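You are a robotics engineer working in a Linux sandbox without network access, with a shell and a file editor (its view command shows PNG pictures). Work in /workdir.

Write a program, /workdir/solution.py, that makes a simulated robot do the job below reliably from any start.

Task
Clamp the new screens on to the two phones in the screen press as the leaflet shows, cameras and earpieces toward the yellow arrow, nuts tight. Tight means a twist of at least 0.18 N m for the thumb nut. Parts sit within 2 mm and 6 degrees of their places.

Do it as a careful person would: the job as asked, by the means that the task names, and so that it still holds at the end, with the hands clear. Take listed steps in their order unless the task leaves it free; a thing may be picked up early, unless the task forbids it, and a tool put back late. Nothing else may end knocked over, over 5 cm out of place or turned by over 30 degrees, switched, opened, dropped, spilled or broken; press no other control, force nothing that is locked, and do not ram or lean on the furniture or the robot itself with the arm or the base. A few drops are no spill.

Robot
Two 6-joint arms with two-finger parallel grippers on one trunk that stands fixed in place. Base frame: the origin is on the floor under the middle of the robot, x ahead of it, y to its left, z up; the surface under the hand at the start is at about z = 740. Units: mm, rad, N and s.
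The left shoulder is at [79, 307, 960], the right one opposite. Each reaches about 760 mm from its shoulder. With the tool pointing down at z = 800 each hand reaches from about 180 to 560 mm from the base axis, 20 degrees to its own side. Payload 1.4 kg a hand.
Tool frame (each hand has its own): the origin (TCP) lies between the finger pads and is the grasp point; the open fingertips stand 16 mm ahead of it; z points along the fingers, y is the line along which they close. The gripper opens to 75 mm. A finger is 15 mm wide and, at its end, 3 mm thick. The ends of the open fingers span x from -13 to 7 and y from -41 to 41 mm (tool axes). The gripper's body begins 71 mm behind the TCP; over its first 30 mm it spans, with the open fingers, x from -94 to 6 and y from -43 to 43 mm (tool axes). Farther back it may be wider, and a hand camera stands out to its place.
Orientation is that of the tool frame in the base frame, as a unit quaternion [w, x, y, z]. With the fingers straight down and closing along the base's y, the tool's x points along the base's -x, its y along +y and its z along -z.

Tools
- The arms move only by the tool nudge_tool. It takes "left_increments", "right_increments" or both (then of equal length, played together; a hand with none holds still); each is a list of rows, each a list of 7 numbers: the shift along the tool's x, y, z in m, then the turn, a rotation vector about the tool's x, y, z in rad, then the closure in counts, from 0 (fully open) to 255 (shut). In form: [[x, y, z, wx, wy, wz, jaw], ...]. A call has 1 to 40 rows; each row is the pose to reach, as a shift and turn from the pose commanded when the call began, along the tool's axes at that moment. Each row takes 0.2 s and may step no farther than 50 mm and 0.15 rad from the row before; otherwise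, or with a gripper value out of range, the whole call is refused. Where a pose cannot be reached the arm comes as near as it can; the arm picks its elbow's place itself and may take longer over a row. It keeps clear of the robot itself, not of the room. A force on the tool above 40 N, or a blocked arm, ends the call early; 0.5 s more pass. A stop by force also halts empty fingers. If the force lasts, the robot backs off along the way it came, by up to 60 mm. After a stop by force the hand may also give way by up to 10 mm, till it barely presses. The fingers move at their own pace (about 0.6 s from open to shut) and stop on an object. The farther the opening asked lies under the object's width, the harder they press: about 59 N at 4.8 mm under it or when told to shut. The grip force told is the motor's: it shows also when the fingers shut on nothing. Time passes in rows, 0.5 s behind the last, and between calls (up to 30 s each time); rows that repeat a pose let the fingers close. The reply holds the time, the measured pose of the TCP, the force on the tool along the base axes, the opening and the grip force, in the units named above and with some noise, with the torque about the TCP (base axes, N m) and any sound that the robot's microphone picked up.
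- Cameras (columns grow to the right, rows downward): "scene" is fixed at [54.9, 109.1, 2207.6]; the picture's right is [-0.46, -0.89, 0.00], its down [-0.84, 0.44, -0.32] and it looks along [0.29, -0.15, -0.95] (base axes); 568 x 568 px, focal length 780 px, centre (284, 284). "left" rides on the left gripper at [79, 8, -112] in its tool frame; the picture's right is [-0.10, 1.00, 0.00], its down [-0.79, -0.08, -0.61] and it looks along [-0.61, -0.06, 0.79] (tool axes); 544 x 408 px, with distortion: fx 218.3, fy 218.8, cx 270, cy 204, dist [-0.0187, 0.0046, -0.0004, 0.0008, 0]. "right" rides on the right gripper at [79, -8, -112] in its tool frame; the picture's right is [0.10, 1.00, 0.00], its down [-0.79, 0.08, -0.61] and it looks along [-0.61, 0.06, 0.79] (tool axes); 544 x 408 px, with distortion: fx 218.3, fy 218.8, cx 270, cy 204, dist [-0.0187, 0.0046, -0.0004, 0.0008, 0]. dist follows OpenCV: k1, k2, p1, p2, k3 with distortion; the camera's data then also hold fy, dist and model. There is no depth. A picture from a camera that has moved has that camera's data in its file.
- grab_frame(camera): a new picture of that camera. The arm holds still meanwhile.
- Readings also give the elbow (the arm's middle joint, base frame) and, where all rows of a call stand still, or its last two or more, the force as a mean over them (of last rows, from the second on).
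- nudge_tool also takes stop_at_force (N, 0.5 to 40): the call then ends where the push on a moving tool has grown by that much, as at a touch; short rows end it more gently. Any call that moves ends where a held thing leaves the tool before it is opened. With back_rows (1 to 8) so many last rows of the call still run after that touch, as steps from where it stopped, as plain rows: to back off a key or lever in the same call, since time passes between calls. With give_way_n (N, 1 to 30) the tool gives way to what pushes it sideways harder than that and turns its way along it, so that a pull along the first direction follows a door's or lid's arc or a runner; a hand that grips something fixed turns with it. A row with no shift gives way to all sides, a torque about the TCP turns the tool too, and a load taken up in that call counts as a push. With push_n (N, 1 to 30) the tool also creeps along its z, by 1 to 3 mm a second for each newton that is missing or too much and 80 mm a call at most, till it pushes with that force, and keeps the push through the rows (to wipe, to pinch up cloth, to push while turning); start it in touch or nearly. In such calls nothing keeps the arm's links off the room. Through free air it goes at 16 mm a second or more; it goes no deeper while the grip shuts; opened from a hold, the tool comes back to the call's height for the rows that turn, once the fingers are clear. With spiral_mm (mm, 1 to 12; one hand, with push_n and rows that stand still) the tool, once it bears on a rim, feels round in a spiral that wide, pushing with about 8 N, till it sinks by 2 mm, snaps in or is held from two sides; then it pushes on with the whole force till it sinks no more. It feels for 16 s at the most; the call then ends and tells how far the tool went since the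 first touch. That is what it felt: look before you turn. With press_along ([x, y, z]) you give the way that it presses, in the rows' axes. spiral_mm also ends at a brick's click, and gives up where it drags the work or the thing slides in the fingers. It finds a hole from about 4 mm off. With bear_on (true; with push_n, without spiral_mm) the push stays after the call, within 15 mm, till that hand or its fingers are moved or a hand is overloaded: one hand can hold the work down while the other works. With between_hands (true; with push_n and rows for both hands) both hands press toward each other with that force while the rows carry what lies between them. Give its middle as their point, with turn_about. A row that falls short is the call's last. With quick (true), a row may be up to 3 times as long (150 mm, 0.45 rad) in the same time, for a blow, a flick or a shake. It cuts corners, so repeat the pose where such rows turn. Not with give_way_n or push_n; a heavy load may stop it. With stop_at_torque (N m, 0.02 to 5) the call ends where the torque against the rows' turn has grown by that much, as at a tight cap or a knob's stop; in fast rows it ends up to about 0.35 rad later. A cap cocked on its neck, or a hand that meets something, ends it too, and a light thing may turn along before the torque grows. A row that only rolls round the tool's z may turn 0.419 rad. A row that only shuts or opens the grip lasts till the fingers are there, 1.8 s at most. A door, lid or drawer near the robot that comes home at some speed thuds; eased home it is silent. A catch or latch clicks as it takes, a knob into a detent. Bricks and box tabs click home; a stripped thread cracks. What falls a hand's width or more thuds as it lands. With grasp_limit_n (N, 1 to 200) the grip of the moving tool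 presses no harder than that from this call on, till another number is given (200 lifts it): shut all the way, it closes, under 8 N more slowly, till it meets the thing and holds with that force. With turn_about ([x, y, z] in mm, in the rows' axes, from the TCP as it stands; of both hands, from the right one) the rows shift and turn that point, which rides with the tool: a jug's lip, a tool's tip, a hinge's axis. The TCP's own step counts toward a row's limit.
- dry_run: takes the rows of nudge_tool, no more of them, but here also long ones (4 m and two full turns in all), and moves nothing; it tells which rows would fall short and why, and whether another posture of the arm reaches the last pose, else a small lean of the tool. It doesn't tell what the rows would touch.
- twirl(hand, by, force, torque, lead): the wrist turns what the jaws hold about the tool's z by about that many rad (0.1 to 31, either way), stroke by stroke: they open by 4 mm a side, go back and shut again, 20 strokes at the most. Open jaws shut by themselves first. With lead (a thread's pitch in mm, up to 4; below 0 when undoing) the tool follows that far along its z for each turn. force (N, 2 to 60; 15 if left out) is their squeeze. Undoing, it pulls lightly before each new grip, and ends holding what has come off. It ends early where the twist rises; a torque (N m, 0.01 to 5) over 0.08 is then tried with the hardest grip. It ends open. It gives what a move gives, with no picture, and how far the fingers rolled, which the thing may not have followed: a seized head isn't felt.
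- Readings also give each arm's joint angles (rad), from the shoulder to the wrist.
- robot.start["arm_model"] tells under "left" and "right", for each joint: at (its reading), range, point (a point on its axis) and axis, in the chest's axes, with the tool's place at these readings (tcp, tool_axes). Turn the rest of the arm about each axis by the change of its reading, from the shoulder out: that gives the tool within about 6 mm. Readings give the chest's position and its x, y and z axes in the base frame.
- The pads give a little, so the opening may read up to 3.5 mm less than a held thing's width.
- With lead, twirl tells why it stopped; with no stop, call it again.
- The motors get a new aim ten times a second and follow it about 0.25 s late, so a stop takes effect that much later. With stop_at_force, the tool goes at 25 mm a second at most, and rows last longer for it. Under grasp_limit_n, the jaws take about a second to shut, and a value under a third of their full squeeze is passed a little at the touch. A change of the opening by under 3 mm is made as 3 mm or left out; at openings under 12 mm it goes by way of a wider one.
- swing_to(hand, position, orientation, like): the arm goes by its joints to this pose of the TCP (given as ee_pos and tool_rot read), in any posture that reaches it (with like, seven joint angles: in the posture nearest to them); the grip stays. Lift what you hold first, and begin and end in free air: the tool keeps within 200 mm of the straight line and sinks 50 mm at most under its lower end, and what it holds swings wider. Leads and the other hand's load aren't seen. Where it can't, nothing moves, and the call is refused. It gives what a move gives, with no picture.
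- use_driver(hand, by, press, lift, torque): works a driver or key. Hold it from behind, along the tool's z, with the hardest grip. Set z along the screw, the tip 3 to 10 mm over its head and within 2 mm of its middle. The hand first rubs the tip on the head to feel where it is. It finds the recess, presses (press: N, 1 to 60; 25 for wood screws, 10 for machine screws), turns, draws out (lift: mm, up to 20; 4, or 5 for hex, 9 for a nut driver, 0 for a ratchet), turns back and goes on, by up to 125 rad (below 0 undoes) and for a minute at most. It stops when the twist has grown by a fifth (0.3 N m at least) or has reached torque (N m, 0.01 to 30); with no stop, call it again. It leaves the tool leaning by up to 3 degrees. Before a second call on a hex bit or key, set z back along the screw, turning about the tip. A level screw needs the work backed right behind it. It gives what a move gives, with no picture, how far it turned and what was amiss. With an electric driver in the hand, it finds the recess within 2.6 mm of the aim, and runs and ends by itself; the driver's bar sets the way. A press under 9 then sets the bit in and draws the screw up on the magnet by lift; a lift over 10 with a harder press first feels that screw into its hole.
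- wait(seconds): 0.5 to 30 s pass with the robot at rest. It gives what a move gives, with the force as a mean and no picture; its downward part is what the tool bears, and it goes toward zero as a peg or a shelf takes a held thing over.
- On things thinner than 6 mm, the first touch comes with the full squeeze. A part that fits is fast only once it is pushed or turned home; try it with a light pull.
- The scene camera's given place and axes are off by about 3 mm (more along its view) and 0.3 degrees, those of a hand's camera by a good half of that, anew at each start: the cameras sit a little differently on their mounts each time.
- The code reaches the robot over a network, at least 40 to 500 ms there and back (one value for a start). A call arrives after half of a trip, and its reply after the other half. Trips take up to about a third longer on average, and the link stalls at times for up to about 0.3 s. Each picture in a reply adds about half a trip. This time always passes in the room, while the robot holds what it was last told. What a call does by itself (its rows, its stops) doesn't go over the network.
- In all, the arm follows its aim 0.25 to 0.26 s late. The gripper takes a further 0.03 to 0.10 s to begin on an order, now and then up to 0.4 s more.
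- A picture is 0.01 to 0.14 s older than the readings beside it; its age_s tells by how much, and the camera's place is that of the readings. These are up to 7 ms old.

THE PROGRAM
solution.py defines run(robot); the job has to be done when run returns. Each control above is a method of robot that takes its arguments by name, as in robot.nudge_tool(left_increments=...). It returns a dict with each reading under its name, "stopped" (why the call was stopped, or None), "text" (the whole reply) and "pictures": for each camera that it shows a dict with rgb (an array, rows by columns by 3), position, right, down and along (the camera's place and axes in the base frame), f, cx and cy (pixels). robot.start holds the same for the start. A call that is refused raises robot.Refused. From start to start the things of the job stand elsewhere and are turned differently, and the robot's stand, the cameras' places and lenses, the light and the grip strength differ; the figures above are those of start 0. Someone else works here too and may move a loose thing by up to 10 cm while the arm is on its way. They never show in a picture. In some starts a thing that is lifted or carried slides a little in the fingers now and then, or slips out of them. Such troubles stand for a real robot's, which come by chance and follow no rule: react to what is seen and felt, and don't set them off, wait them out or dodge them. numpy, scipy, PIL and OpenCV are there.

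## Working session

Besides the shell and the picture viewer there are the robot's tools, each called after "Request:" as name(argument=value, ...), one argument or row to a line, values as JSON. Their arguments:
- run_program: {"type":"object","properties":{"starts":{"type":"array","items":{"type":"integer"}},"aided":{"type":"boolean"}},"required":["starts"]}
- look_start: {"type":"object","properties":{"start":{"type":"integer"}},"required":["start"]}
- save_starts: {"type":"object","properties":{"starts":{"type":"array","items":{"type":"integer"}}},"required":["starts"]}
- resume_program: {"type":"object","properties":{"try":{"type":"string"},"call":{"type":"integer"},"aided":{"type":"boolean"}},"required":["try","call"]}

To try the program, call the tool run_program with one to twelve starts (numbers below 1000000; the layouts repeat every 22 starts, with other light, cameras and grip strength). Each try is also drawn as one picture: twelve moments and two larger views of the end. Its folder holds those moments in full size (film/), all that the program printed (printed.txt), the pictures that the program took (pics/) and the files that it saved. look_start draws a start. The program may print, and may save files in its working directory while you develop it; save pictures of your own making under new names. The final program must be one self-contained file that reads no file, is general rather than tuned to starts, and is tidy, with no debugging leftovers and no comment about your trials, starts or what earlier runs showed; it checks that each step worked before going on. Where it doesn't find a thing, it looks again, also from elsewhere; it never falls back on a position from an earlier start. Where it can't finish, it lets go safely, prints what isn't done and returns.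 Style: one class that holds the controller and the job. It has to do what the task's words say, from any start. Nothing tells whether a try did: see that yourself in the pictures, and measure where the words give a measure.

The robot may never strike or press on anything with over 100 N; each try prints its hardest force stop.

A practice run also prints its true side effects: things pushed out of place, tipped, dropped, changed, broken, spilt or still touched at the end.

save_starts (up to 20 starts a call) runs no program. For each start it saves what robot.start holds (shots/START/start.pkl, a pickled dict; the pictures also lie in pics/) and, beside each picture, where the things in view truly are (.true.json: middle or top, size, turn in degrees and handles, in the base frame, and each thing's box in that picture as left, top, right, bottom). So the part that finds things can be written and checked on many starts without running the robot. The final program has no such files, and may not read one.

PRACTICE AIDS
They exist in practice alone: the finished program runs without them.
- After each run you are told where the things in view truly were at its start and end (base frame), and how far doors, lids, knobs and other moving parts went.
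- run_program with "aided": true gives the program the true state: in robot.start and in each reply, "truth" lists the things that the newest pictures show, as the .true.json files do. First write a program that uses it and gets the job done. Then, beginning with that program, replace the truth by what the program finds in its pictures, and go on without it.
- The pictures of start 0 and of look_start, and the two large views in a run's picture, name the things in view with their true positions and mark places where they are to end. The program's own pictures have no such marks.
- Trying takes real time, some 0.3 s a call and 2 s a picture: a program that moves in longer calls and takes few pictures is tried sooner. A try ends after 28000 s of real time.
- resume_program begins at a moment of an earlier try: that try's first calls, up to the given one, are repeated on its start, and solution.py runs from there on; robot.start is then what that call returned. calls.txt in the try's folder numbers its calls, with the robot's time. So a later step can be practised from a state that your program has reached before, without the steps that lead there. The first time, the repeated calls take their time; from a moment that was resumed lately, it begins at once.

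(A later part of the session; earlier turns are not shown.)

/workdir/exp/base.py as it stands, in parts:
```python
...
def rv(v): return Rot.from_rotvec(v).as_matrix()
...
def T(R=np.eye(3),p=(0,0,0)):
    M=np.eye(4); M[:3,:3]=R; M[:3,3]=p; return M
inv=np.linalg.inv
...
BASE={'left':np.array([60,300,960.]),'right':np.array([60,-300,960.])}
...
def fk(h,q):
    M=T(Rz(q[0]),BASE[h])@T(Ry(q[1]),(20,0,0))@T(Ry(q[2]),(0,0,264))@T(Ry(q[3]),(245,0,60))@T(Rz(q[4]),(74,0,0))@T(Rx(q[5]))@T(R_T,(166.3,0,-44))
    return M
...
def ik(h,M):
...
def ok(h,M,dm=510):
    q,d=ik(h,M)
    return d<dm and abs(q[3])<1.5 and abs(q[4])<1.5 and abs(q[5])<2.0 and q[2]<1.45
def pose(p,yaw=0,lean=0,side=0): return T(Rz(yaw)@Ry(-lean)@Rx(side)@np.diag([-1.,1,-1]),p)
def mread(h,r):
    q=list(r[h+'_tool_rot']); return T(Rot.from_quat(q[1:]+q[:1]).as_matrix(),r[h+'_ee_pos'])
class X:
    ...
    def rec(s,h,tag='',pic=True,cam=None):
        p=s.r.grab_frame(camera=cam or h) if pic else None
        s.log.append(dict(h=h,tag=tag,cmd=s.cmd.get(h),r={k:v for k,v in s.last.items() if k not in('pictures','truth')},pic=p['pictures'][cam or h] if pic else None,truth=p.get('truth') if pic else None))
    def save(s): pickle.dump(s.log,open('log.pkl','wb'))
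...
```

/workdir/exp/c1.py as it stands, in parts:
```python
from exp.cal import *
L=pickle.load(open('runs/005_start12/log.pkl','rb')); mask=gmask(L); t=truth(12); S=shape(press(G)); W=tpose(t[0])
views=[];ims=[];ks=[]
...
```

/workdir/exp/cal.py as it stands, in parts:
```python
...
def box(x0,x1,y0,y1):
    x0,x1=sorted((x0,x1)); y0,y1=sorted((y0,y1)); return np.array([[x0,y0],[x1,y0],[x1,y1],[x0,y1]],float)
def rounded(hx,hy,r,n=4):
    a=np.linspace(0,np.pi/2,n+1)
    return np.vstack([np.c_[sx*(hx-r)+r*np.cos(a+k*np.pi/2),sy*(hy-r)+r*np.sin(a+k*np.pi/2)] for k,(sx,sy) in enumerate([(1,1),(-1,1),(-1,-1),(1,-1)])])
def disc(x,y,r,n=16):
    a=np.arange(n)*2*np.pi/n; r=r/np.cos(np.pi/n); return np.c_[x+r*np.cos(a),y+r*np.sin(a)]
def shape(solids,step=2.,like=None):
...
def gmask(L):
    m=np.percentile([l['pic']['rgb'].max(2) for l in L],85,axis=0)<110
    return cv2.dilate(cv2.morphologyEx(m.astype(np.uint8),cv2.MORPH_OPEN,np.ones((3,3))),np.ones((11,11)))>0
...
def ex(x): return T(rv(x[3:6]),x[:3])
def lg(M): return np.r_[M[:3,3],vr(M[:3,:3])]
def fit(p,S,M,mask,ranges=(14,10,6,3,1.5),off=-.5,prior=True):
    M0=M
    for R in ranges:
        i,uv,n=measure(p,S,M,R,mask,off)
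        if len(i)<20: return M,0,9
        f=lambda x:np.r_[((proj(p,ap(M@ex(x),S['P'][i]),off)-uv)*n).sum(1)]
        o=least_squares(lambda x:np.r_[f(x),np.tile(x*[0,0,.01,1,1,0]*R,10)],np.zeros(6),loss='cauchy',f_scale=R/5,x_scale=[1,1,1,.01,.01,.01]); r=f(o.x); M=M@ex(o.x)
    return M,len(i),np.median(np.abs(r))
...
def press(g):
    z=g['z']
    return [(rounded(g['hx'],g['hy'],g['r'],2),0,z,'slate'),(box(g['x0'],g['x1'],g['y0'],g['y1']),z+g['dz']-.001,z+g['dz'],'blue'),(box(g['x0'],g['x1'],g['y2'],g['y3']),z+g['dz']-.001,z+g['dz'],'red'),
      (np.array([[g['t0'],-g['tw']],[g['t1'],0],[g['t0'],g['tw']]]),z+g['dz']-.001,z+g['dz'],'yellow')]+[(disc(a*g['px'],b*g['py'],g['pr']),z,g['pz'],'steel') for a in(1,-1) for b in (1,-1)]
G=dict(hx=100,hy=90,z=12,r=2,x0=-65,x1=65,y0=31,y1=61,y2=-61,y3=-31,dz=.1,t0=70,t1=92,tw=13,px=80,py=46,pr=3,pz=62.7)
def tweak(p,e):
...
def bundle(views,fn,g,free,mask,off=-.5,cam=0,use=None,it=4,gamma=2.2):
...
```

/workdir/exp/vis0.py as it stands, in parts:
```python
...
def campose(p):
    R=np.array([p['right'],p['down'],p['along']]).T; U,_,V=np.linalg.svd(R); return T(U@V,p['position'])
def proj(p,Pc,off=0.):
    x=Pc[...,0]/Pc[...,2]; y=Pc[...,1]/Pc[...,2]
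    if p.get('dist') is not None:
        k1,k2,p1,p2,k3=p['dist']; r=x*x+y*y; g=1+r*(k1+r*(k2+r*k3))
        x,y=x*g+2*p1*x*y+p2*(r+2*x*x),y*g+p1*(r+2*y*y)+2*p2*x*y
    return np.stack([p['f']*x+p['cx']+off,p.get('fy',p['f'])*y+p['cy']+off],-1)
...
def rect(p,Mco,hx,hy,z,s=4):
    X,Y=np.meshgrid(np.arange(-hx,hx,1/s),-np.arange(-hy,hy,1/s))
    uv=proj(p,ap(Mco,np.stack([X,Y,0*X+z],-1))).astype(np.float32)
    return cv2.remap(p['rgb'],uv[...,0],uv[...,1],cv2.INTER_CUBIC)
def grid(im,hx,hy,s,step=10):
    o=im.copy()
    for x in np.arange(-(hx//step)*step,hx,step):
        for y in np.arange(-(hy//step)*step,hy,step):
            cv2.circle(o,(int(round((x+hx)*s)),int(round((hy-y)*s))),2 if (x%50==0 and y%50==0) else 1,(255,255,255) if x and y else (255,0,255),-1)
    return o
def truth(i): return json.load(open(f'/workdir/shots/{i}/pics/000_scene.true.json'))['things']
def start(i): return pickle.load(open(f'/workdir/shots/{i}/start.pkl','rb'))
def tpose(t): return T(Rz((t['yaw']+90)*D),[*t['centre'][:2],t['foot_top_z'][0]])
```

Request:
run_program(
  starts=[12,4],
  aided=true,
)

```text
start 12: the program ran to its end; ended at 144 s after 210 calls; force stops 0; side effects: none; picture: runs/006_start12/film.png
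truly, at the start (base frame, mm): screen press middle [392.0, -173.0, 772.0], turned -103.0 degrees; blue phone mould middle [459.0, -11.0, 751.0], turned -84.0 degrees; screenless blue phone middle [310.0, 146.0, 755.0], turned -93.0 degrees; black phone screen middle [462.0, 139.0, 753.0], turned -93.0 degrees; pressure pad middle [284.0, 39.0, 744.0], turned 84.0 degrees; pressure bar middle [193.0, -131.0, 745.0], turned -6.0 degrees; red phone mould middle [462.0, -357.0, 751.0], turned 78.0 degrees; screenless red phone middle [285.0, -445.0, 755.0], turned -95.0 degrees; white phone screen middle [436.0, -459.0, 753.0], turned -95.0 degrees; pressure pad middle [238.0, -308.0, 744.0], turned -100.0 degrees; pressure bar middle [254.0, -149.0, 745.0], turned -9.0 degrees; thumb nut middle [585.0, 91.0, 748.0], turned -99.0 degrees; thumb nut middle [573.0, -149.0, 748.0], turned 171.0 degrees; thumb nut middle [529.0, -211.0, 748.0], turned 148.0 degrees; thumb nut middle [531.0, -270.0, 748.0], turned -103.0 degrees; brown parts mat middle [386.0, 143.0, 746.0], turned -93.0 degrees
truly, at the end (base frame, mm): screen press middle [392.0, -173.0, 772.0], turned -103.0 degrees; blue phone mould middle [459.0, -11.0, 751.0], turned -84.0 degrees; screenless blue phone middle [310.0, 146.0, 755.0], turned -93.0 degrees; black phone screen middle [462.0, 139.0, 753.0], turned -93.0 degrees; pressure pad middle [284.0, 39.0, 744.0], turned 84.0 degrees; pressure bar middle [193.0, -131.0, 745.0], turned -6.0 degrees; red phone mould middle [462.0, -357.0, 751.0], turned 78.0 degrees; screenless red phone middle [285.0, -445.0, 755.0], turned -95.0 degrees; white phone screen middle [436.0, -459.0, 753.0], turned -95.0 degrees; pressure pad middle [238.0, -308.0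, 744.0], turned -100.0 degrees; pressure bar middle [254.0, -149.0, 745.0], turned -9.0 degrees; thumb nut middle [585.0, 91.0, 748.0], turned -99.0 degrees; thumb nut middle [573.0, -149.0, 748.0], turned 171.0 degrees; thumb nut middle [529.0, -211.0, 748.0], turned 148.0 degrees; thumb nut middle [531.0, -270.0, 748.0], turned -103.0 degrees; return box right front ear middle [335.0, 394.0, 742.0], turned to 0.0 degrees (shut 90.0, open 0.0)
truly, parts that move: return box right front ear turns from 90 (shut) to 0 (open) degrees: 0 at the start, 0 to 0 on the way, 0 at the end

start 4: the program ran to its end; ended at 156 s after 210 calls; force stops 0; side effects: none; picture: runs/006_start4/film.png
truly, at the start (base frame, mm): screen press middle [469.0, -188.0, 764.0], turned -101.0 degrees; blue phone mould middle [526.0, -34.0, 744.0], turned -93.0 degrees; screenless blue phone middle [388.0, 105.0, 747.0], turned -100.0 degrees; black phone screen middle [538.0, 80.0, 745.0], turned -100.0 degrees; pressure pad middle [337.0, 4.0, 737.0], turned -105.0 degrees; pressure bar middle [270.0, -147.0, 738.0], turned -7.0 degrees; red phone mould middle [501.0, -352.0, 744.0], turned -103.0 degrees; screenless red phone middle [271.0, -449.0, 747.0], turned -99.0 degrees; white phone screen middle [421.0, -472.0, 745.0], turned -99.0 degrees; pressure pad middle [328.0, -321.0, 737.0], turned -110.0 degrees; pressure bar middle [333.0, -147.0, 738.0], turned -9.0 degrees; thumb nut middle [637.0, -148.0, 741.0], turned -87.0 degrees; thumb nut middle [664.0, -58.0, 741.0], turned -23.0 degrees; thumb nut middle [617.0, -199.0, 741.0], turned -71.0 degrees; thumb nut middle [604.0, -468.0, 741.0], turned -17.0 degrees; return box right front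 ear middle [436.0, 378.0, 735.0], turned to 0.0 degrees (shut 90.0, open 0.0)
truly, at the end (base frame, mm): screen press middle [469.0, -188.0, 764.0], turned -101.0 degrees; blue phone mould middle [526.0, -34.0, 744.0], turned -93.0 degrees; screenless blue phone middle [388.0, 105.0, 747.0], turned -100.0 degrees; black phone screen middle [538.0, 80.0, 745.0], turned -100.0 degrees; pressure pad middle [337.0, 4.0, 737.0], turned -105.0 degrees; pressure bar middle [270.0, -147.0, 738.0], turned -7.0 degrees; red phone mould middle [501.0, -352.0, 744.0], turned -103.0 degrees; screenless red phone middle [271.0, -449.0, 747.0], turned -99.0 degrees; white phone screen middle [421.0, -472.0, 745.0], turned -99.0 degrees; pressure pad middle [328.0, -321.0, 737.0], turned -110.0 degrees; pressure bar middle [333.0, -147.0, 738.0], turned -9.0 degrees; thumb nut middle [637.0, -148.0, 741.0], turned -87.0 degrees; thumb nut middle [664.0, -58.0, 741.0], turned -23.0 degrees; thumb nut middle [617.0, -199.0, 741.0], turned -71.0 degrees; thumb nut middle [604.0, -468.0, 741.0], turned -17.0 degrees; return box right front ear middle [436.0, 378.0, 735.0], turned to 0.0 degrees (shut 90.0, open 0.0)
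truly, parts that move: return box right front ear turns from 90 (shut) to 0 (open) degrees: 0 at the start, 0 to 0 on the way, 0 at the end
```

```bash
cd /workdir; sed -i "s/dz=.1,t0=70,t1=92,tw=13/dz=1,t0=70,t1=92.3,tw=13.1/" exp/cal.py; cat > exp/c2.py <<'E'
from exp.cal import *
import matplotlib; matplotlib.use('Agg'); import matplotlib.pyplot as plt
mask=gmask(pickle.load(open('runs/005_start12/log.pkl','rb')))
fig,ax=plt.subplots(4,6,figsize=(20,13))
for row,st in enumerate((12,4)):
    L=pickle.load(open(f'runs/006_start{st}/log.pkl','rb')); t=truth(st); S=shape(press(G)[:4]); W=tpose(t[0])
    X=np.mean([inv(mread('right',l['r']))@campose(l['pic']) for l in L],0); X=ex(lg(X)); print(X[:3,3])
    p=L[0]['pic']; best=None
    for tr in range(40):
        o=fit(p,S,inv(mread('right',L[0]['r'])@ex(np.random.randn(6)*[2,2,2,.03,.03,.03])@X)@W,mask)
        if best is None or o[2]<best[2]: best=o
        if best[2]<.14: break
    M=best[0]; print(best[1:]); out=[]
    for l in L[:88]:
        M,n,e=fit(l['pic'],S,M,mask,(4,1.5,1.5))
        out.append([ik('right',l['cmd'])[0],ik('right',campose(l['pic'])@inv(X))[0],ik('right',W@inv(M)@inv(X))[0]])
    o=np.array(out)*1000; print((o[0,2]-o[0,1])/1000/D)
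    for j in range(6):
        s=slice(14*j,14*j+15)
        ax[row*2,j].plot(o[s,0,j]-o[0,0,j],o[s,1,j]-o[0,0,j],'.-'); ax[row*2,j].plot(o[s,0,j]-o[0,0,j],o[s,2,j]-o[0,0,j]-(o[0,2,j]-o[0,1,j]),'.-'); ax[row*2,j].grid()
        ax[row*2+1,j].plot(o[:,1,j]-o[:,0,j]); ax[row*2+1,j].plot(o[:,2,j]-o[:,1,j]-(o[0,2,j]-o[0,1,j])); ax[row*2+1,j].grid()
    print([l['r']['right_gripper_width'] for l in L[88:]])
plt.tight_layout(); plt.savefig('v/a.png',dpi=80)
E
python3 -m exp.c2
```

```text
Traceback (most recent call last):
  File "<frozen runpy>", line 203, in _run_module_as_main
  File "<frozen runpy>", line 88, in _run_code
  File "/workdir/exp/c2.py", line 2, in <module>
    import matplotlib; matplotlib.use('Agg'); import matplotlib.pyplot as plt
    ^^^^^^^^^^^^^^^^^
ModuleNotFoundError: No module named 'matplotlib'
```

```bash
cd /workdir; python3 - <<'E'
s=open('exp/c2.py').read()
L=[l for l in s.split('\n') if 'plt' not in l and 'ax[' not in l]
s='\n'.join(L).replace("s=slice(14*j,14*j+15)","s=slice(14*j,14*j+15); np.set_printoptions(precision=1); print(j,'cmd ',o[s,0,j]-o[0,0,j]); print('  read',o[s,1,j]-o[0,0,j]); print('  t-r ',o[s,2,j]-o[s,1,j]-(o[0,2,j]-o[0,1,j]))")
s=s.replace("    print([l['r']","    print(o[83:,1]-o[83:,0]); print([l['r']")
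open('exp/c2.py','w').write(s)
E
python3 -m exp.c2
```

```text
[  78.95   -7.22 -112.32]
(636, np.float64(0.13926337649770426))
[ 0.67 -0.34  1.13 -1.02 -2.93  2.2 ]
0 cmd  [  0.   5.  10.  15.  20.  25.  20.  15.  10.   5.   0.  -5. -10. -15.   0.]
  read [ -1.8  -1.6   4.4  11.1  14.9  22.6  19.9  18.   14.8   9.7   4.6  -1.4  -8.6 -11.5  -5.6]
  t-r  [ 0.  -0.  -0.   0.5  0.   0.4  2.9  4.8  6.6  5.2  6.8  6.4  6.2  6.   0.3]
1 cmd  [ -0.   5.  10.  15.  20.  25.  20.  15.  10.   5.  -0.  -5. -10. -15.  -0.]
  read [ -9.5 -10.6   0.6   3.    2.5  13.7  13.3  13.   13.3  12.5  11.9  11.9   7.2   7.3   7.6]
  t-r  [-1.5  3.1  2.7  2.2  2.8  2.9  4.   4.3  3.2  2.6  4.2  4.4  3.2  3.8  3.2]
2 cmd  [  0.   5.  10.  15.  20.  25.  20.  15.  10.   5.   0.  -5. -10. -15.   0.]
  read [  2.    7.    9.3  11.8  17.   19.   19.1  18.5  17.   12.4   8.    1.5  -0.3 -10.   -2.5]
  t-r  [-4.1 -3.9 -5.5 -6.2 -5.1 -6.4 -7.6 -4.9 -3.4 -2.2 -4.1 -2.6 -4.7 -3.7 -1.9]
3 cmd  [ -0.  10.  20.  30.  40.  50.  40.  30.  20.  10.  -0. -10. -20. -30.  -0.]
  read [ -0.4   4.3  13.8  16.7  26.3  40.3  40.   37.4  28.2  18.6  10.   -1.4 -10.3 -18.8  -4.9]
  t-r  [ -1.9  -1.6  -2.   -1.4  -3.5 -35.3  -4.3   1.4   1.8   1.3   0.5   3.2   2.3   5.2   1.5]
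4 cmd  [  0.  10.  20.  30.  40.  50.  40.  30.  20.  10.   0. -10. -20. -30.   0.]
  read [ -4.6   3.    9.7  15.8  26.4  35.9  35.6  33.9  30.8  22.1  13.8   1.6  -6.9 -14.9  -9.7]
  t-r  [-0.2 -0.8  0.4 -1.3 -0.9 -0.8 -1.2  0.5  1.7  3.1  2.7  4.7  2.7  4.7  0.7]
5 cmd  [  0.  10.  20.  30.  40.  50.  40.  30.  20.  10.   0. -10. -20. -30.   0.]
  read [ -0.2   4.4  15.   25.7  37.1  39.6  39.1  35.2  28.1  19.   11.4   4.  -11.1 -20.2  -5. ]
  t-r  [ 0.1  0.2  2.   0.7 -0.   0.8  1.4  1.9  2.5  2.5  1.4  2.   1.3  1.2 -0.2]
[[-1.4  7.5  0.9  0.6 -9.3  9.8]
 [-0.9  8.2 -0.2  0.1 -8.9 -5. ]
 [-0.9  8.2 -0.3  0.2 -8.8 -5. ]
 [-0.9  8.2 -0.3  0.2 -8.8 -5. ]
 [-0.9  8.2 -0.3  0.2 -8.8 -5. ]]
[75.0, 70.1, 65.0, 60.0, 55.0, 49.9, 45.0, 40.0, 35.0, 30.1, 25.0, 20.0, 15.0, 9.9, 6.1, 0.0]
[  79.    -7.2 -112.3]
(578, np.float64(0.1312175990106031))
[-0.9 -3.3  6.  -4.9  1.4  1.5]
0 cmd  [  0.   5.  10.  15.  20.  25.  20.  15.  10.   5.  -0.  -5. -10. -15.  -0.]
  read [-4.9 -0.4  3.2 10.3 15.  21.5 19.7 17.5 14.7  8.1  4.3  0.7 -5.2 -9.2 -3.8]
  t-r  [ 0.   2.5  1.   0.1  0.8  1.2  1.5  4.2  5.1  4.8  3.2  3.9  4.3  5.1 -0.7]
1 cmd  [  0.   5.  10.  15.  20.  25.  20.  15.  10.   5.   0.  -5. -10. -15.   0.]
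  read [-9.3 -7.2 -7.9 -5.9  1.1  1.2  2.   2.7  3.2  3.5  3.4  3.4  2.1  3.1  3.1]
  t-r  [-0.3 -1.3  1.7  2.8  2.   2.6  3.5  5.6  4.9  2.3  3.6  4.4  5.6 -0.4  0.8]
2 cmd  [ -0.   5.  10.  15.  20.  25.  20.  15.  10.   5.  -0.  -5. -10. -15.  -0.]
  read [ -4.3  12.5  14.   13.7  15.3  16.2  15.4  18.5  16.3  14.6  -0.3  -2.4 -10.7 -16.9 -11.1]
  t-r  [  0.2  31.8  -5.5  -6.1  -5.1  -6.5  -4.   -7.7  -6.9 -10.1  -8.2  -8.4  -0.7   5.5   3.3]
3 cmd  [  0.  10.  20.  30.  40.  50.  40.  30.  20.  10.   0. -10. -20. -30.   0.]
  read [  2.2   3.3  13.5  26.   34.   45.8  45.7  36.9  31.   19.7  15.2  -3.2  -8.6 -18.8   0.2]
  t-r  [ -0.9  -2.2   1.4 -56.7 -58.8  -5.9 -58.8   5.3   6.6  11.2  14.   16.3   7.5  22.3  -7.8]
4 cmd  [ -0.  10.  20.  30.  40.  50.  40.  30.  20.  10.  -0. -10. -20. -30.  -0.]
  read [ -3.4   2.2   8.5  15.3  27.3  36.5  35.7  32.7  25.9  17.8  10.6  -1.6  -7.7 -18.1  -9. ]
  t-r  [ 1.5 -0.7 -2.5 -1.3 -3.1 -2.2  1.1 -0.1  0.9  3.2  1.8  2.5  1.   2.4 -3.5]
5 cmd  [  0.  10.  20.  30.  40.  50.  40.  30.  20.  10.   0. -10. -20. -30.   0.]
  read [ -1.7   1.8  10.   24.2  33.   43.1  42.7  35.7  29.3  19.9  11.1   4.   -7.7 -21.8  -5.2]
  t-r  [3.4 1.7 2.3 1.6 1.4 1.2 1.1 2.8 2.1 3.9 3.5 3.1 3.9 2.9 3.2]
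[[-0.9  4.   1.3 -1.5 -3.6  8.2]
 [-1.1  4.3 -2.9  2.9 -3.4 -5.2]
 [-1.1  4.3 -2.9  3.  -3.4 -5.2]
 [-1.1  4.3 -2.9  3.  -3.4 -5.2]
 [-1.1  4.3 -2.9  3.  -3.4 -5.2]]
[75.0, 70.0, 64.9, 60.1, 55.0, 49.9, 45.1, 40.0, 35.0, 29.9, 25.1, 20.0, 15.0, 9.9, 5.1, 0.0]
```

```bash
cd /workdir; cat >> exp/cal.py <<'E'
def mark(poly,z,c): return (poly,z+.009,z+.01,c)
def mould(g):
    s=[(rounded(92,g['w'],g['r']),0,g['h'],'red')]+[mark(disc(a*g['hx'],0,g['hr']),g['h'],'hole') for a in (1,-1)]
    for a in (1,-1):
        for b in (1,-1):
            s+=[(box(a*g['x0'],a*g['x1'],b*17,b*g['y1']),0,g['h']-.01,'red'),(box(a*g['x0'],a*g['x1'],b*g['y0'],b*g['y1']),0,g['H'],'red'),(box(a*g['xi'],a*g['x1'],b*g['yi'],b*g['y1']),0,g['H'],'red')]
    return s
GM=dict(w=18,r=5,h=8,hx=80,hr=3.3,x0=45,x1=63.5,y0=29.5,y1=32.5,H=21,xi=60.5,yi=14)
def bar(g): return [(rounded(92,g['w'],g['r']),9.999,10,'grey')]+[mark(disc(a*g['hx'],0,g['hr']),10,'hole') for a in (1,-1)]
GB=dict(w=15,r=5,hx=80,hr=3.3)
def pad(g): return [(rounded(59,g['w'],g['r']),0,g['h'],'green')]
GP=dict(w=28,r=7,h=7.2)
def phone(g): return [(rounded(59,28,g['r']),0,g['h'],'red'),mark(rounded(g['ax'],g['ay'],g['ar']),g['h'],'glue'),mark(rounded(g['bx'],g['by'],g['br']),g['h']+.01,'board'),mark(box(g['x0'],g['x1'],-g['y'],g['y']),g['hb'],'red'),mark(box(g['sx0'],g['sx1'],g['sy0'],g['sy1']),g['hb'],'grey')]
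GH=dict(r=7,h=6.4,hb=6.45,ax=58,ay=27,ar=6,bx=56,by=25,br=4.5,x0=-43,x1=24.5,y=23,sx0=29,sx1=50,sy0=-2,sy1=20)
def screen(g): return [(rounded(59,g['w'],g['r']),0,g['h'],'white'),mark(box(g['x0'],g['x1'],-g['y'],g['y']),g['h'],'black')]
GS=dict(w=28,r=7,h=2.7,x0=-52,x1=47,y=25)
def nut(g): return [(disc(0,0,g['R']),0,g['h'],'brass'),mark(disc(0,0,g['hr']),g['h'],'hole')]
GN=dict(R=13.8,h=16,hr=3)
E
cat > exp/c3.py <<'E'
from exp.cal import *
L=pickle.load(open('runs/005_start12/log.pkl','rb')); mask=gmask(L); t=truth(12)
X=ex(lg(np.mean([inv(mread('right',l['r']))@campose(l['pic']) for l in L],0)))
dq=np.array([.85,.6,-.1,-.3,-3.15,2.3])*D; ims=[]
for name,fn,g,ti,ks,free in [('mould',mould,GM,6,range(8,15),list(GM)),('bar',bar,GB,10,range(37,45),list(GB)),('pad',pad,GP,9,range(29,37),list(GP)),('phone',phone,GH,7,range(15,22),[k for k in GH if k not in ('h','hb')]),('screen',screen,GS,8,range(22,29),['w','r','x0','x1','y'])]:
    S=shape(fn(g)); W=tpose(t[ti]); views=[]
    for k in ks:
        p=L[k]['pic']; C=fk('right',ik('right',campose(p)@inv(X))[0]+dq)@X
        M,n,e=fit(p,S,inv(C)@W,mask,(5,3,2,1.5)); 
        if e<.6: views.append((p,M))
    print(name,len(views)); g,v=bundle(views,fn,g,free,mask)
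    p,M=v[0]; ims.append(grid(rect(p,M,100,40,{'mould':21,'bar':10,'pad':7,'phone':6.4,'screen':2.7}[name]),100,40,4))
    if name=='mould': p,M=v[3]; ims.append(grid(rect(p,M,100,40,21),100,40,4))
cv2.imwrite('v/a.png',np.vstack([np.hstack(ims[k:k+2]) for k in (0,2,4)])[:,:,::-1])
E
python3 -m exp.c3
```

```text
mould 7
w=17.90(0.01) r=4.73(0.08) h=7.62(0.05) hx=79.87(0.02) hr=3.52(0.01) x0=45.00(0.02) x1=63.07(0.03) y0=29.58(0.47) y1=32.21(0.02) H=21.10(0.06) xi=60.52(0.47) yi=13.77(0.47) cam [] [] med 0.182 [0.16 0.14 0.12 0.38 0.18 0.27 0.23]
bar 7
w=14.98(0.01) r=4.96(0.05) hx=79.98(0.02) hr=3.55(0.01) cam [] [] med 0.078 [0.1  0.1  0.08 0.1  0.08 0.07 0.05]
pad 8
w=27.99(0.02) r=6.83(0.06) h=0.72(0.13) cam [] [] med 0.104 [0.1  0.11 0.13 0.11 0.1  0.11 0.09 0.09]
phone 7
r=5.69(0.14) ax=58.72(0.03) ay=27.89(0.03) ar=6.33(0.11) bx=56.93(0.02) by=25.62(0.01) br=4.11(0.06) x0=-43.20(0.02) x1=24.90(0.03) y=23.42(0.02) sx0=29.77(0.03) sx1=51.42(0.04) sy0=-2.84(0.03) sy1=20.20(0.03) cam [] [] med 0.155 [0.23 0.12 0.21 0.19 0.21 0.11 0.08]
screen 7
w=27.81(0.02) r=6.39(0.06) x0=-53.70(0.02) x1=47.73(0.02) y=25.05(0.02) cam [] [] med 0.133 [0.12 0.24 0.13 0.15 0.1  0.15 0.09]
```

View /workdir/v/a.png

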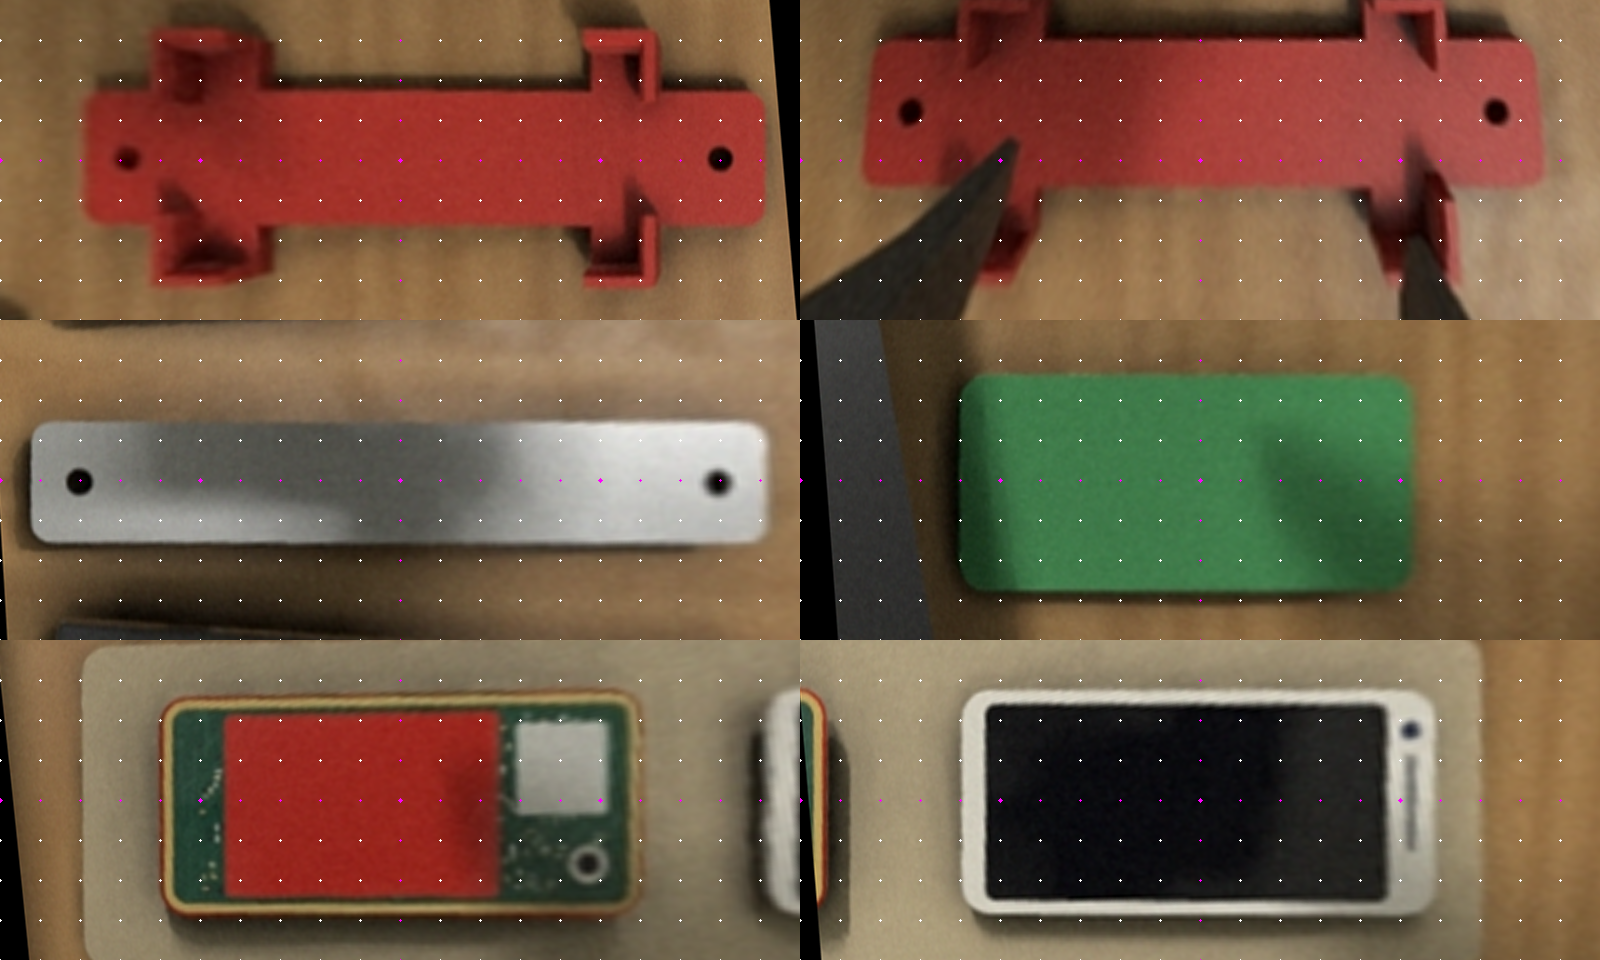

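```bash
cd /workdir; cat > exp/c4.py <<'E'
from exp.cal import *
L=pickle.load(open('runs/006_start12/log.pkl','rb'))[88:]
X=ex(lg(np.mean([inv(mread('right',l['r']))@campose(l['pic']) for l in L],0)))
ims=[]
def show(p,X,w):
    im=(255*(p['rgb']/255.)**.55).astype(np.uint8); im=cv2.resize(im,None,fx=3,fy=3,interpolation=cv2.INTER_CUBIC)
    for s in (1,-1):
        for P in [(7,0,16),(-7,0,16),(7,0,0),(7,0,-30),(7,0,-60),(-40,0,-30),(-94,0,-60)]:
            u=proj(p,ap(inv(X),np.array(P,float)+[0,s*w/2,0]))*3; cv2.circle(im,tuple(u.astype(int)),2,(255,255,0),-1)
    for x in range(100,440,20): cv2.putText(im,str(x),(x*3-12,495),0,.35,(255,255,255)); cv2.line(im,(x*3,480),(x*3,486),(255,255,255))
    for y in range(180,330,20): cv2.putText(im,str(y),(278,y*3+4),0,.35,(255,255,255)); cv2.line(im,(270,y*3),(276,y*3),(255,255,255))
    return im[480:990,270:1350]
for k in (0,9): ims.append(show(L[k]['pic'],X,L[k]['r']['right_gripper_width']))
s=start(0); ims.append(show(s['pictures']['left'],inv(mread('left',s))@campose(s['pictures']['left']),75))
cv2.imwrite('v/a.png',np.vstack(ims)[:,:,::-1])
for i in range(6):
    s=start(i); print([ (inv(mread(h,s))@campose(s['pictures'][h]))[:3,3] for h in ('left','right')])
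E
python3 -m exp.c4
```

```text
[array([  80.02,    8.07, -112.26]), array([  79.02,   -7.25, -112.27])]
[array([  80.48,    7.94, -112.49]), array([  79.2 ,   -7.23, -112.35])]
[array([  80.02,    8.19, -112.24]), array([  78.82,   -7.07, -112.55])]
[array([  80.19,    7.94, -112.06]), array([  79.07,   -7.27, -112.44])]
[array([  80.04,    7.91, -112.27]), array([  78.67,   -7.27, -112.43])]
[array([  80.12,    7.84, -112.27]), array([  79.03,   -7.38, -112.36])]
```

View /workdir/v/a.png

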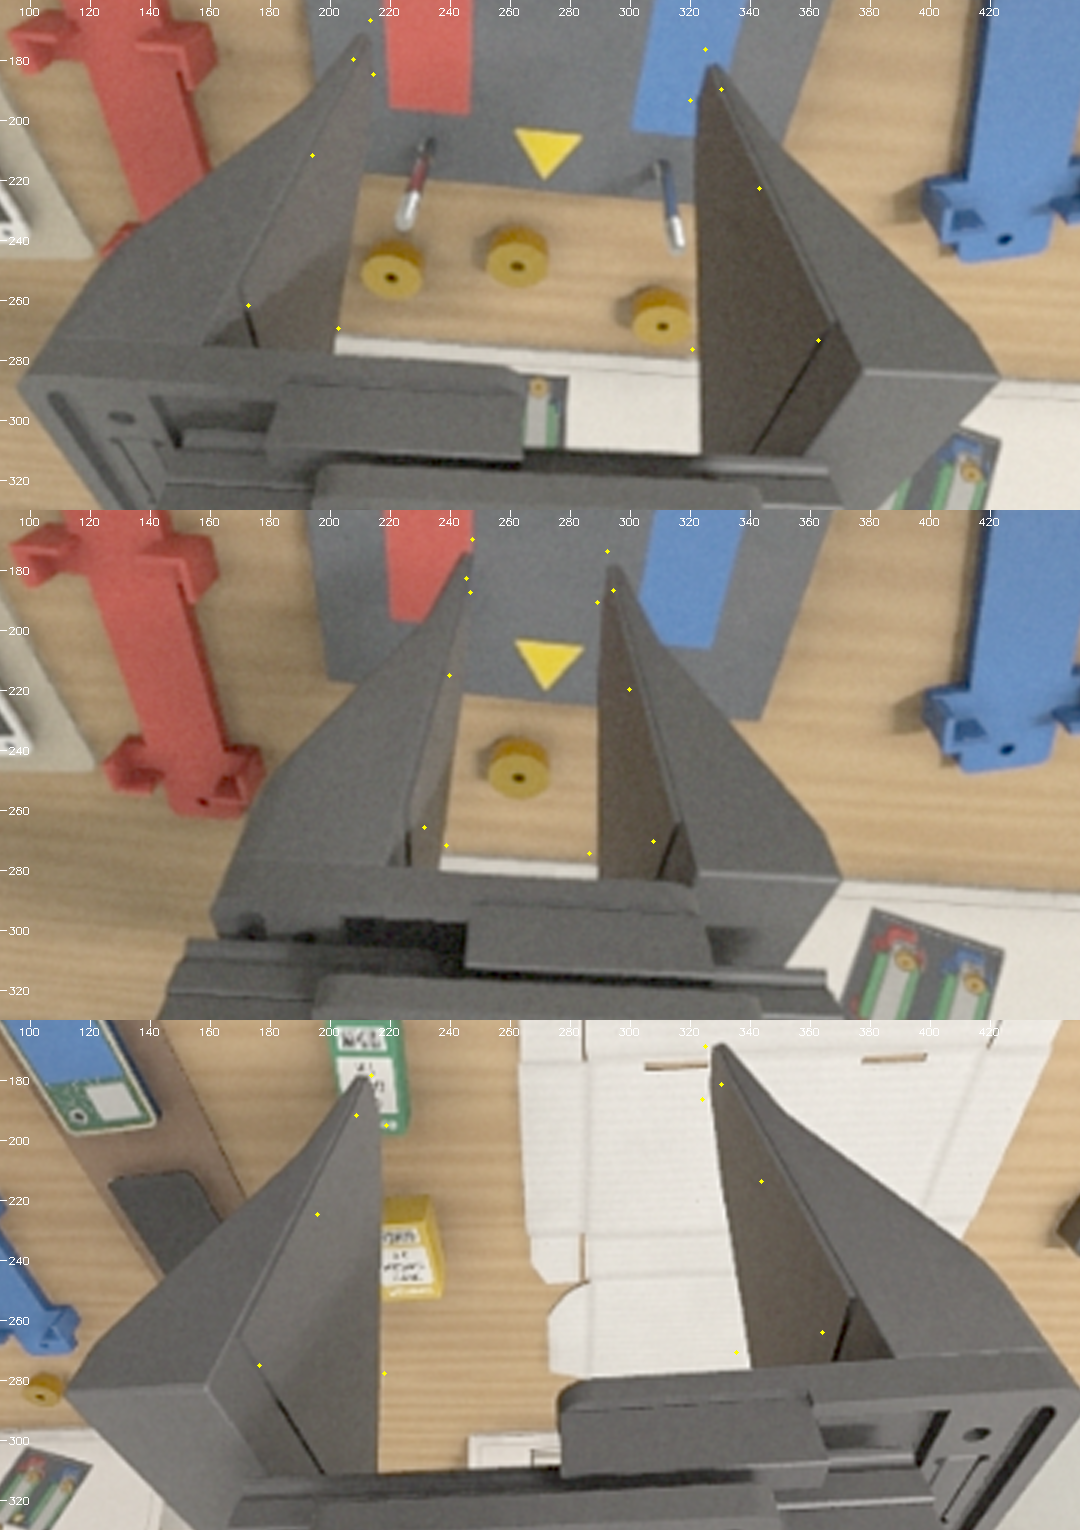

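```bash
cd /workdir; cat > exp/c5.py <<'E'
from exp.cal import *
XN={h:ex(np.mean([lg(inv(mread(h,start(i)))@campose(start(i)['pictures'][h])) for i in range(22)],0)) for h in ('left','right')}
obs=[]
for st in (12,4):
    for l in pickle.load(open(f'runs/006_start{st}/log.pkl','rb'))[88:101]: obs.append((l['pic'],l['r']['right_gripper_width'],2*st+1))
for i in range(22):
    for k,h in enumerate(('left','right')): obs.append((start(i)['pictures'][h],75.,2*i+k))
p=obs[0][0]; X=XN['right']@ex([0,0,0,0,0,0]); X=T(p=(2.5,-.3,2))@X
def back(u,v,ax,val):
    d=X[:3,:3]@np.array([(u-270)/218.3,(v-204)/218.8,1]); P=X[:3,3]+d*(val-X[ax,3])/d[ax]; P[1]-=37.5; return P
V=np.array([back(326,181.5,0,7),back(330,182,0,7),back(347,205,0,8),back(413,268,0,13),back(423,286,0,13),back(322.5,198,1,37.5),back(323,275,1,37.5)]); print(V)
segs=[(0,1,2,.3),(1,2,8,.1),(2,3,20,.08),(3,4,6,.2),(5,6,20,.05)]
def pts(V,w):
    P=[];Tn=[]
    for s in (1,-1):
        W=(V+[0,w/2,0])*[1,s,1]
        for a,b,n,m in segs:
            P+=[W[a]+(W[b]-W[a])*t for t in np.linspace(m,1-m,n)]; Tn+=[W[b]-W[a]]*n
    for y in np.linspace(14,30,8): P.append([V[4,0],-w/2+y if w>50 else -w/4+(y-14)/32*w,V[4,2]]); Tn.append([0,1,0])
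    return np.array(P),np.array(Tn)
def meas(p,P,Tn,M,R):
    uv=proj(p,ap(M,P),-.5); t=proj(p,ap(M,P+.001*Tn),-.5)-uv; t/=np.linalg.norm(t,axis=1)[:,None]; n=np.c_[-t[:,1],t[:,0]]
    s=np.arange(-R-2.5,R+2.51,.25); xy=(uv[:,None]+s[None,:,None]*n[:,None]).astype(np.float32)
    pr=cv2.remap(((p['rgb']/255.)**2.2).astype(np.float32),xy[...,0],xy[...,1],cv2.INTER_CUBIC)
    g=np.linalg.norm(pr[:,6:]-pr[:,:-6],axis=2); sg=s[3:-3]; r=np.arange(len(P))
    k=np.clip((g*np.exp(-.5*(sg/R)**2)*(np.abs(sg)<=R)).argmax(1),3,len(sg)-4)
    y0,y1,y2=g[r,k-2],g[r,k],g[r,k+2]; d=sg[k]+.5*np.clip(.5*(y0-y2)/(y0-2*y1+y2-1e-9),-1,1); i=np.where(y1>.03)[0]
    return i,(uv+d[:,None]*n)[i],n[i]
C=np.zeros((44,6)); V0=V.copy()
def cam(c,k): X=XN[('left','right')[k%2]]; return inv(T(rv(c[3:])@X[:3,:3],X[:3,3]+c[:3]))
for it,R in enumerate((9,7,5,4,3,2,2,1.5,1.5,1.5)):
    ms=[meas(p,*pts(V,w),cam(C[k],k),R) for p,w,k in obs]
    for _ in range(4):
        nv=V.size; pri=np.r_[np.full(nv,1/4**2 if it>1 else 1e3),np.tile([1/1.7**2]*3+[1/.003**2]*3,44)]; A=np.diag(pri); b=-pri*np.r_[(V-V0).ravel(),C.ravel()]; rs=[]
        for (p,w,k),(i,uv,n) in zip(obs,ms):
            f=lambda V,c:((proj(p,ap(cam(c,k),pts(V,w)[0][i]),-.5)-uv)*n).sum(1)
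            r=f(V,C[k]); J=np.array([(f(V+1e-4*e.reshape(-1,3),C[k])-r)/1e-4 for e in np.eye(nv)]+[(f(V,C[k]+1e-6*e)-r)/1e-6 for e in np.eye(6)]).T
            wt=1/(1+(r/(R/6))**2)/(R/4)**2; ix=np.r_[:nv,nv+6*k:nv+6*k+6]; A[np.ix_(ix,ix)]+=J.T@(J*wt[:,None]); b[ix]-=J.T@(wt*r); rs.append(np.median(np.abs(r)))
        d=np.linalg.solve(A,b); V=V+d[:nv].reshape(-1,3); C=C+d[nv:].reshape(-1,6)
print(V,np.sqrt(np.diag(inv(A)))[:nv]); print(np.array(rs)); c=C/[1,1,1,D,D,D]; print(c.std(0),c[0::2].mean(0),c[1::2].mean(0),c[25],c[9])
print('per-camera sd',np.sqrt(np.diag(inv(A[nv+150:nv+156,nv+150:nv+156])))/[1,1,1,D,D,D],np.sqrt(np.diag(inv(A[nv:nv+6,nv:nv+6])))/[1,1,1,D,D,D])
E
python3 -m exp.c5
```

```text
[[  7.     0.42  16.01]
 [  7.     3.14  15.8 ]
 [  8.     7.2  -10.24]
 [ 13.    19.82 -56.33]
 [ 13.    19.4  -64.35]
 [ -4.07   0.    12.11]
 [-34.52   0.   -28.67]]
[[  6.53   1.37  14.64]
 [  6.72   2.53  16.44]
 [  6.26   7.79 -11.17]
 [  6.77  23.49 -50.05]
 [ 16.5   16.44 -68.5 ]
 [ -5.53  -0.6   13.13]
 [-39.88   1.31 -24.17]] [1.56 3.43 1.93 0.3  0.07 0.37 0.28 0.06 0.33 0.27 0.08 0.28 0.34 0.19 0.3  2.72 0.16 2.95 2.71 0.16 2.94]
[0.14 0.15 0.14 0.13 0.12 0.18 0.14 0.13 0.17 0.16 0.15 0.16 0.15 0.3  0.34 0.28 0.28 0.32 0.19 0.33 0.23 0.2  0.18 0.17 0.17 0.18 0.13 0.12 0.1  0.1  0.11 0.11 0.11
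 0.11 0.11 0.34 0.13 0.12 0.09 0.13 0.1  0.16 0.1  0.08 0.11 0.08 0.08 0.13 0.1  0.11 0.11 0.12 0.1  0.14 0.1  0.11 0.12 0.13 0.1  0.12 0.13 0.11 0.14 0.18 0.17 0.07
 0.1  0.14 0.11 0.23]
[1.68 0.96 1.8  0.1  0.07 0.07] [-1.06 -0.02  0.51  0.06 -0.02  0.03] [ 1.16 -0.67 -0.56 -0.04  0.02  0.  ] [ 1.36 -0.63  1.13 -0.12  0.09  0.02] [ 0.84 -0.82  1.56  0.1   0.    0.16]
per-camera sd [0.06 0.1  0.03 0.02 0.03 0.04] [0.14 0.33 0.12 0.08 0.08 0.12]
```

```bash
cd /workdir; python3 - <<'E'
s=open('exp/c5.py').read()
s=s.replace("back(323,275,1,37.5)]); print(V)","back(323,275,1,37.5),[10,0,-62]]); V[0]=[7,0,16]; V[1]=[7,3,16]")
s=s.replace("P.append([V[4,0],-w/2+y if w>50 else -w/4+(y-14)/32*w,V[4,2]])","P.append([V[7,0],-w/2+y if w>65 else -w/4+(y-14)/64*w,V[7,2]])")
s=s.replace("A=np.diag(pri);","pri[[0,1,2,3,5,16,19]]=1e4; A=np.diag(pri);")
open('exp/c5.py','w').write(s)
E
python3 -m exp.c5
```

```text
[[  7.     0.    16.  ]
 [  7.     2.8   16.  ]
 [  7.1    7.6  -11.31]
 [  6.87  23.31 -48.12]
 [ 15.57  17.57 -62.  ]
 [ -7.31   0.    14.51]
 [-36.04   0.02 -27.05]
 [ 26.81   0.   -74.11]] [0.01 0.01 0.01 0.01 0.05 0.01 0.16 0.06 0.29 0.13 0.08 0.21 2.   1.35 3.18 2.28 0.01 3.29 2.28 0.01 3.29 1.15 4.   0.83]
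[0.15 0.16 0.12 0.1  0.13 0.22 0.18 0.14 0.17 0.21 0.2  0.19 0.21 0.32 0.27 0.24 0.25 0.3  0.27 0.26 0.18 0.23 0.28 0.29 0.45 0.44 0.11 0.1  0.11 0.09 0.09 0.11 0.11
 0.12 0.07 0.36 0.12 0.11 0.08 0.1  0.08 0.15 0.1  0.09 0.1  0.07 0.07 0.12 0.12 0.08 0.12 0.15 0.11 0.13 0.11 0.1  0.11 0.16 0.11 0.13 0.09 0.11 0.12 0.15 0.17 0.08
 0.12 0.13 0.1  0.2 ]
[1.64 0.96 1.82 0.11 0.09 0.06] [-0.61 -0.08  0.97  0.08  0.    0.01] [ 1.56 -0.72  0.04 -0.08  0.03 -0.01] [ 1.56 -0.83  2.28 -0.19  0.09 -0.05] [ 1.18 -1.14  2.81 -0.05 -0.12  0.06]
per-camera sd [0.06 0.11 0.02 0.03 0.03 0.04] [0.14 0.35 0.11 0.07 0.08 0.13]
```

```bash
cd /workdir; cat > exp/r1.py <<'E'
from exp.vis0 import *
for i in range(22):
    t=truth(i); W=tpose(t[0]); out=[]
    for by in (46,-46):
        # least lean to set a long part down in the bay, per arm
        s=''
        for h in ('left','right'):
            best=None
            for lean in range(0,50,5):
                for fl in (0,np.pi):
                    yaw=(t[0]['yaw']+90)*D+fl
                    if best is None and all(ok(h,pose(ap(W,[0,by,z]),yaw,lean*D),505) for z in (28,95)): best=lean
            s+=f'{h[0]}{best} '
        out.append(s)
    for by in (46,-46):
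        P=ap(W,[80,by,70]); h=min(BASE,key=lambda h:np.linalg.norm(P[:2]-BASE[h][:2])); s=f'{h[0]} r={np.linalg.norm(P[:2]-BASE[h][:2]):.0f} '
        for lean in (0,10,20,30):
            a=np.array([ok(h,pose(P,y*D,lean*D),505) for y in range(-180,180,5)]); run=max(len(x) for x in ''.join('01'[int(v)] for v in np.r_[a,a]).split('0')); s+=f'{run*5} '
        out.append(s)
    print(i,' | '.join(out))
E
python3 -m exp.r1
```

```text
0 l35 r5  | lNone r0  | r r=550 0 0 65 125  | r r=515 30 75 180 175 
1 l35 r0  | lNone r0  | r r=443 240 230 220 210  | r r=404 240 230 220 210 
2 l20 r0  | l45 r0  | r r=478 95 235 225 215  | r r=441 240 235 225 215 
3 l40 r0  | lNone r0  | r r=496 50 235 225 195  | r r=461 235 235 225 215 
4 l40 r0  | lNone r0  | r r=516 30 80 180 175  | r r=482 85 230 225 215 
5 l45 r0  | lNone r0  | r r=541 0 0 95 135  | r r=506 40 230 200 185 
6 l25 r0  | lNone r0  | r r=395 240 235 225 215  | r r=467 240 230 220 210 
7 l15 r0  | l35 r0  | r r=473 240 230 225 215  | r r=426 240 230 220 210 
8 l35 r5  | lNone r0  | r r=545 0 0 90 135  | r r=499 50 235 225 195 
9 l25 r0  | l45 r0  | r r=513 35 230 190 180  | r r=466 240 230 220 210 
10 l45 r0  | lNone r0  | r r=539 0 0 120 145  | r r=506 45 230 210 190 
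11 l5 r0  | l30 r0  | r r=517 30 0 175 175  | r r=473 115 230 220 210 
12 l25 r0  | l45 r0  | r r=448 235 235 225 215  | r r=405 240 235 225 210 
13 l10 r0  | l30 r0  | r r=493 60 230 220 200  | r r=444 240 230 220 210 
14 l30 r5  | lNone r0  | r r=550 0 0 75 130  | r r=506 40 230 205 190 
15 l15 r15  | l35 r0  | r r=577 0 0 0 85  | r r=536 0 0 120 150 
16 l0 r20  | l0 r0  | l r=481 80 235 225 215  | l r=533 10 0 130 150 
17 l30 r15  | lNone r0  | r r=583 0 0 0 75  | r r=543 0 0 100 140 
18 l40 r0  | lNone r0  | r r=475 100 235 225 215  | r r=445 240 230 225 210 
19 l15 r5  | l35 r0  | r r=544 0 0 90 140  | r r=503 45 235 215 190 
20 l5 r10  | l30 r0  | l r=540 0 0 105 140  | r r=530 10 0 135 155 
21 l30 r10  | lNone r0  | r r=574 0 0 0 95  | r r=534 5 0 125 155 
```

```bash
cd /workdir; cat > exp/r2.py <<'E'
from exp.vis0 import *
def tool(W,off,fl,lean,z):
    yaw=np.arctan2(W[1,0],W[0,0])+fl; M=pose([0,0,0],yaw,lean*D); M[:3,3]=ap(W,[-off*np.cos(fl),0,z])-M[:3,:3]@[3,0,16]; return M
for i in range(22):
    t=truth(i); W=tpose(t[0]); out=[]
    for k,n,by,sym in [(1,'Bm',46,1),(6,'Rm',-46,1),(2,'Bp',46,0),(7,'Rp',-46,0),(3,'Bs',46,0),(8,'Ws',-46,0),(4,'pad',46,1),(9,'pad',-46,1),(5,'bar',46,1),(10,'bar',46,1)]:
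        A=tpose(t[k]); B=W@T(p=(0,by,22)); res=[]
        for off in (0,20):
            best=None
            for lean in range(0,50,5):
                for h in BASE:
                    for fl in (0,np.pi):
                        for f2 in ((0,np.pi) if sym else (fl,)):
                            if best is None and all(ok(h,tool(A,off,fl,lean,z),507) for z in (0,30)) and all(ok(h,tool(B,off,f2,lean,z),507) for z in (0,55)): best=f'{h[0]}{lean}'
            res.append(best)
        if res[0] is None or int(res[0][1:])>15: out.append(f'{n}:{res[0]}/{res[1]}')
    s=''
    for k in range(11,15):
        A=tpose(t[k]); 
        for h in BASE:
            l=[lean for lean in range(0,55,5) if any(ok(h,tool(A,0,y*D,lean,15),507) for y in range(0,360,10))]
            s+=f'{h[0]}{l[0] if l else "--"}'
        s+=' '
    print(i,' '.join(out),'| nuts',s)
E
python3 -m exp.r2
```

```text
0 Bm:r20/r20 Bp:r20/r15 Bs:l35/l30 Ws:r20/r15 | nuts l45r-- l45r40 l--r30 l--r30 
1 Bs:r25/r20 | nuts l--r0 l--r20 l--r25 l--r0 
2 Bs:l20/l15 | nuts l35r20 l45r0 l30r-- l--r0 
3 Bm:r20/r15 Bp:l40/l35 Bs:l40/l35 | nuts l--r20 l--r0 l--r0 l--r0 
4 Bs:l40/l35 | nuts l--r30 l--r40 l--r20 l--r25 
5 Bm:r25/r20 Bp:l40/l40 Bs:l40/l40 | nuts l--r40 l--r30 l--r30 l--r20 
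6 Bp:r25/r20 Bs:None/None | nuts l45r20 l50r0 l--r0 l--r0 
7  | nuts l50r0 l0r20 l--r0 l--r0 
8 Bm:l30/l30 Bp:l30/l30 Bs:l30/l30 | nuts l--r45 l--r30 l--r20 l--r20 
9 Bm:l25/l20 Bp:l25/l20 Bs:l25/l20 | nuts l45r35 l--r0 l45r50 l--r25 
10 Bm:r20/r15 Bs:l40/l35 | nuts l50r-- l45r-- l--r30 l--r25 
11  | nuts l25r-- l--r0 l30r35 l50r25 
12 Bs:l25/l20 | nuts l20r40 l50r0 l--r0 l--r0 
13  | nuts l35r35 l--r0 l40r0 l45r25 
14 Bm:l30/l25 Bp:l30/l25 Bs:l30/l25 | nuts l--r45 l--r35 l--r25 l--r0 
15  | nuts l40r50 l50r-- l40r40 l--r0 
16  | nuts l0r45 l30r0 l35r30 l40r25 
17 Bm:l30/l25 Bp:l30/l25 Bs:l30/l25 | nuts l--r25 l50r-- l40r-- l--r30 
18 Bp:r20/r15 Bs:l40/l35 | nuts l--r0 l--r0 l--r0 l--r0 
19  | nuts l35r-- l45r40 l50r20 l--r20 
20  | nuts l20r50 l30r30 l40r30 l--r35 
21 Bm:l30/l25 Bp:l30/l25 Bs:l30/l25 | nuts l--r45 l--r35 l45r-- l--r30 
```

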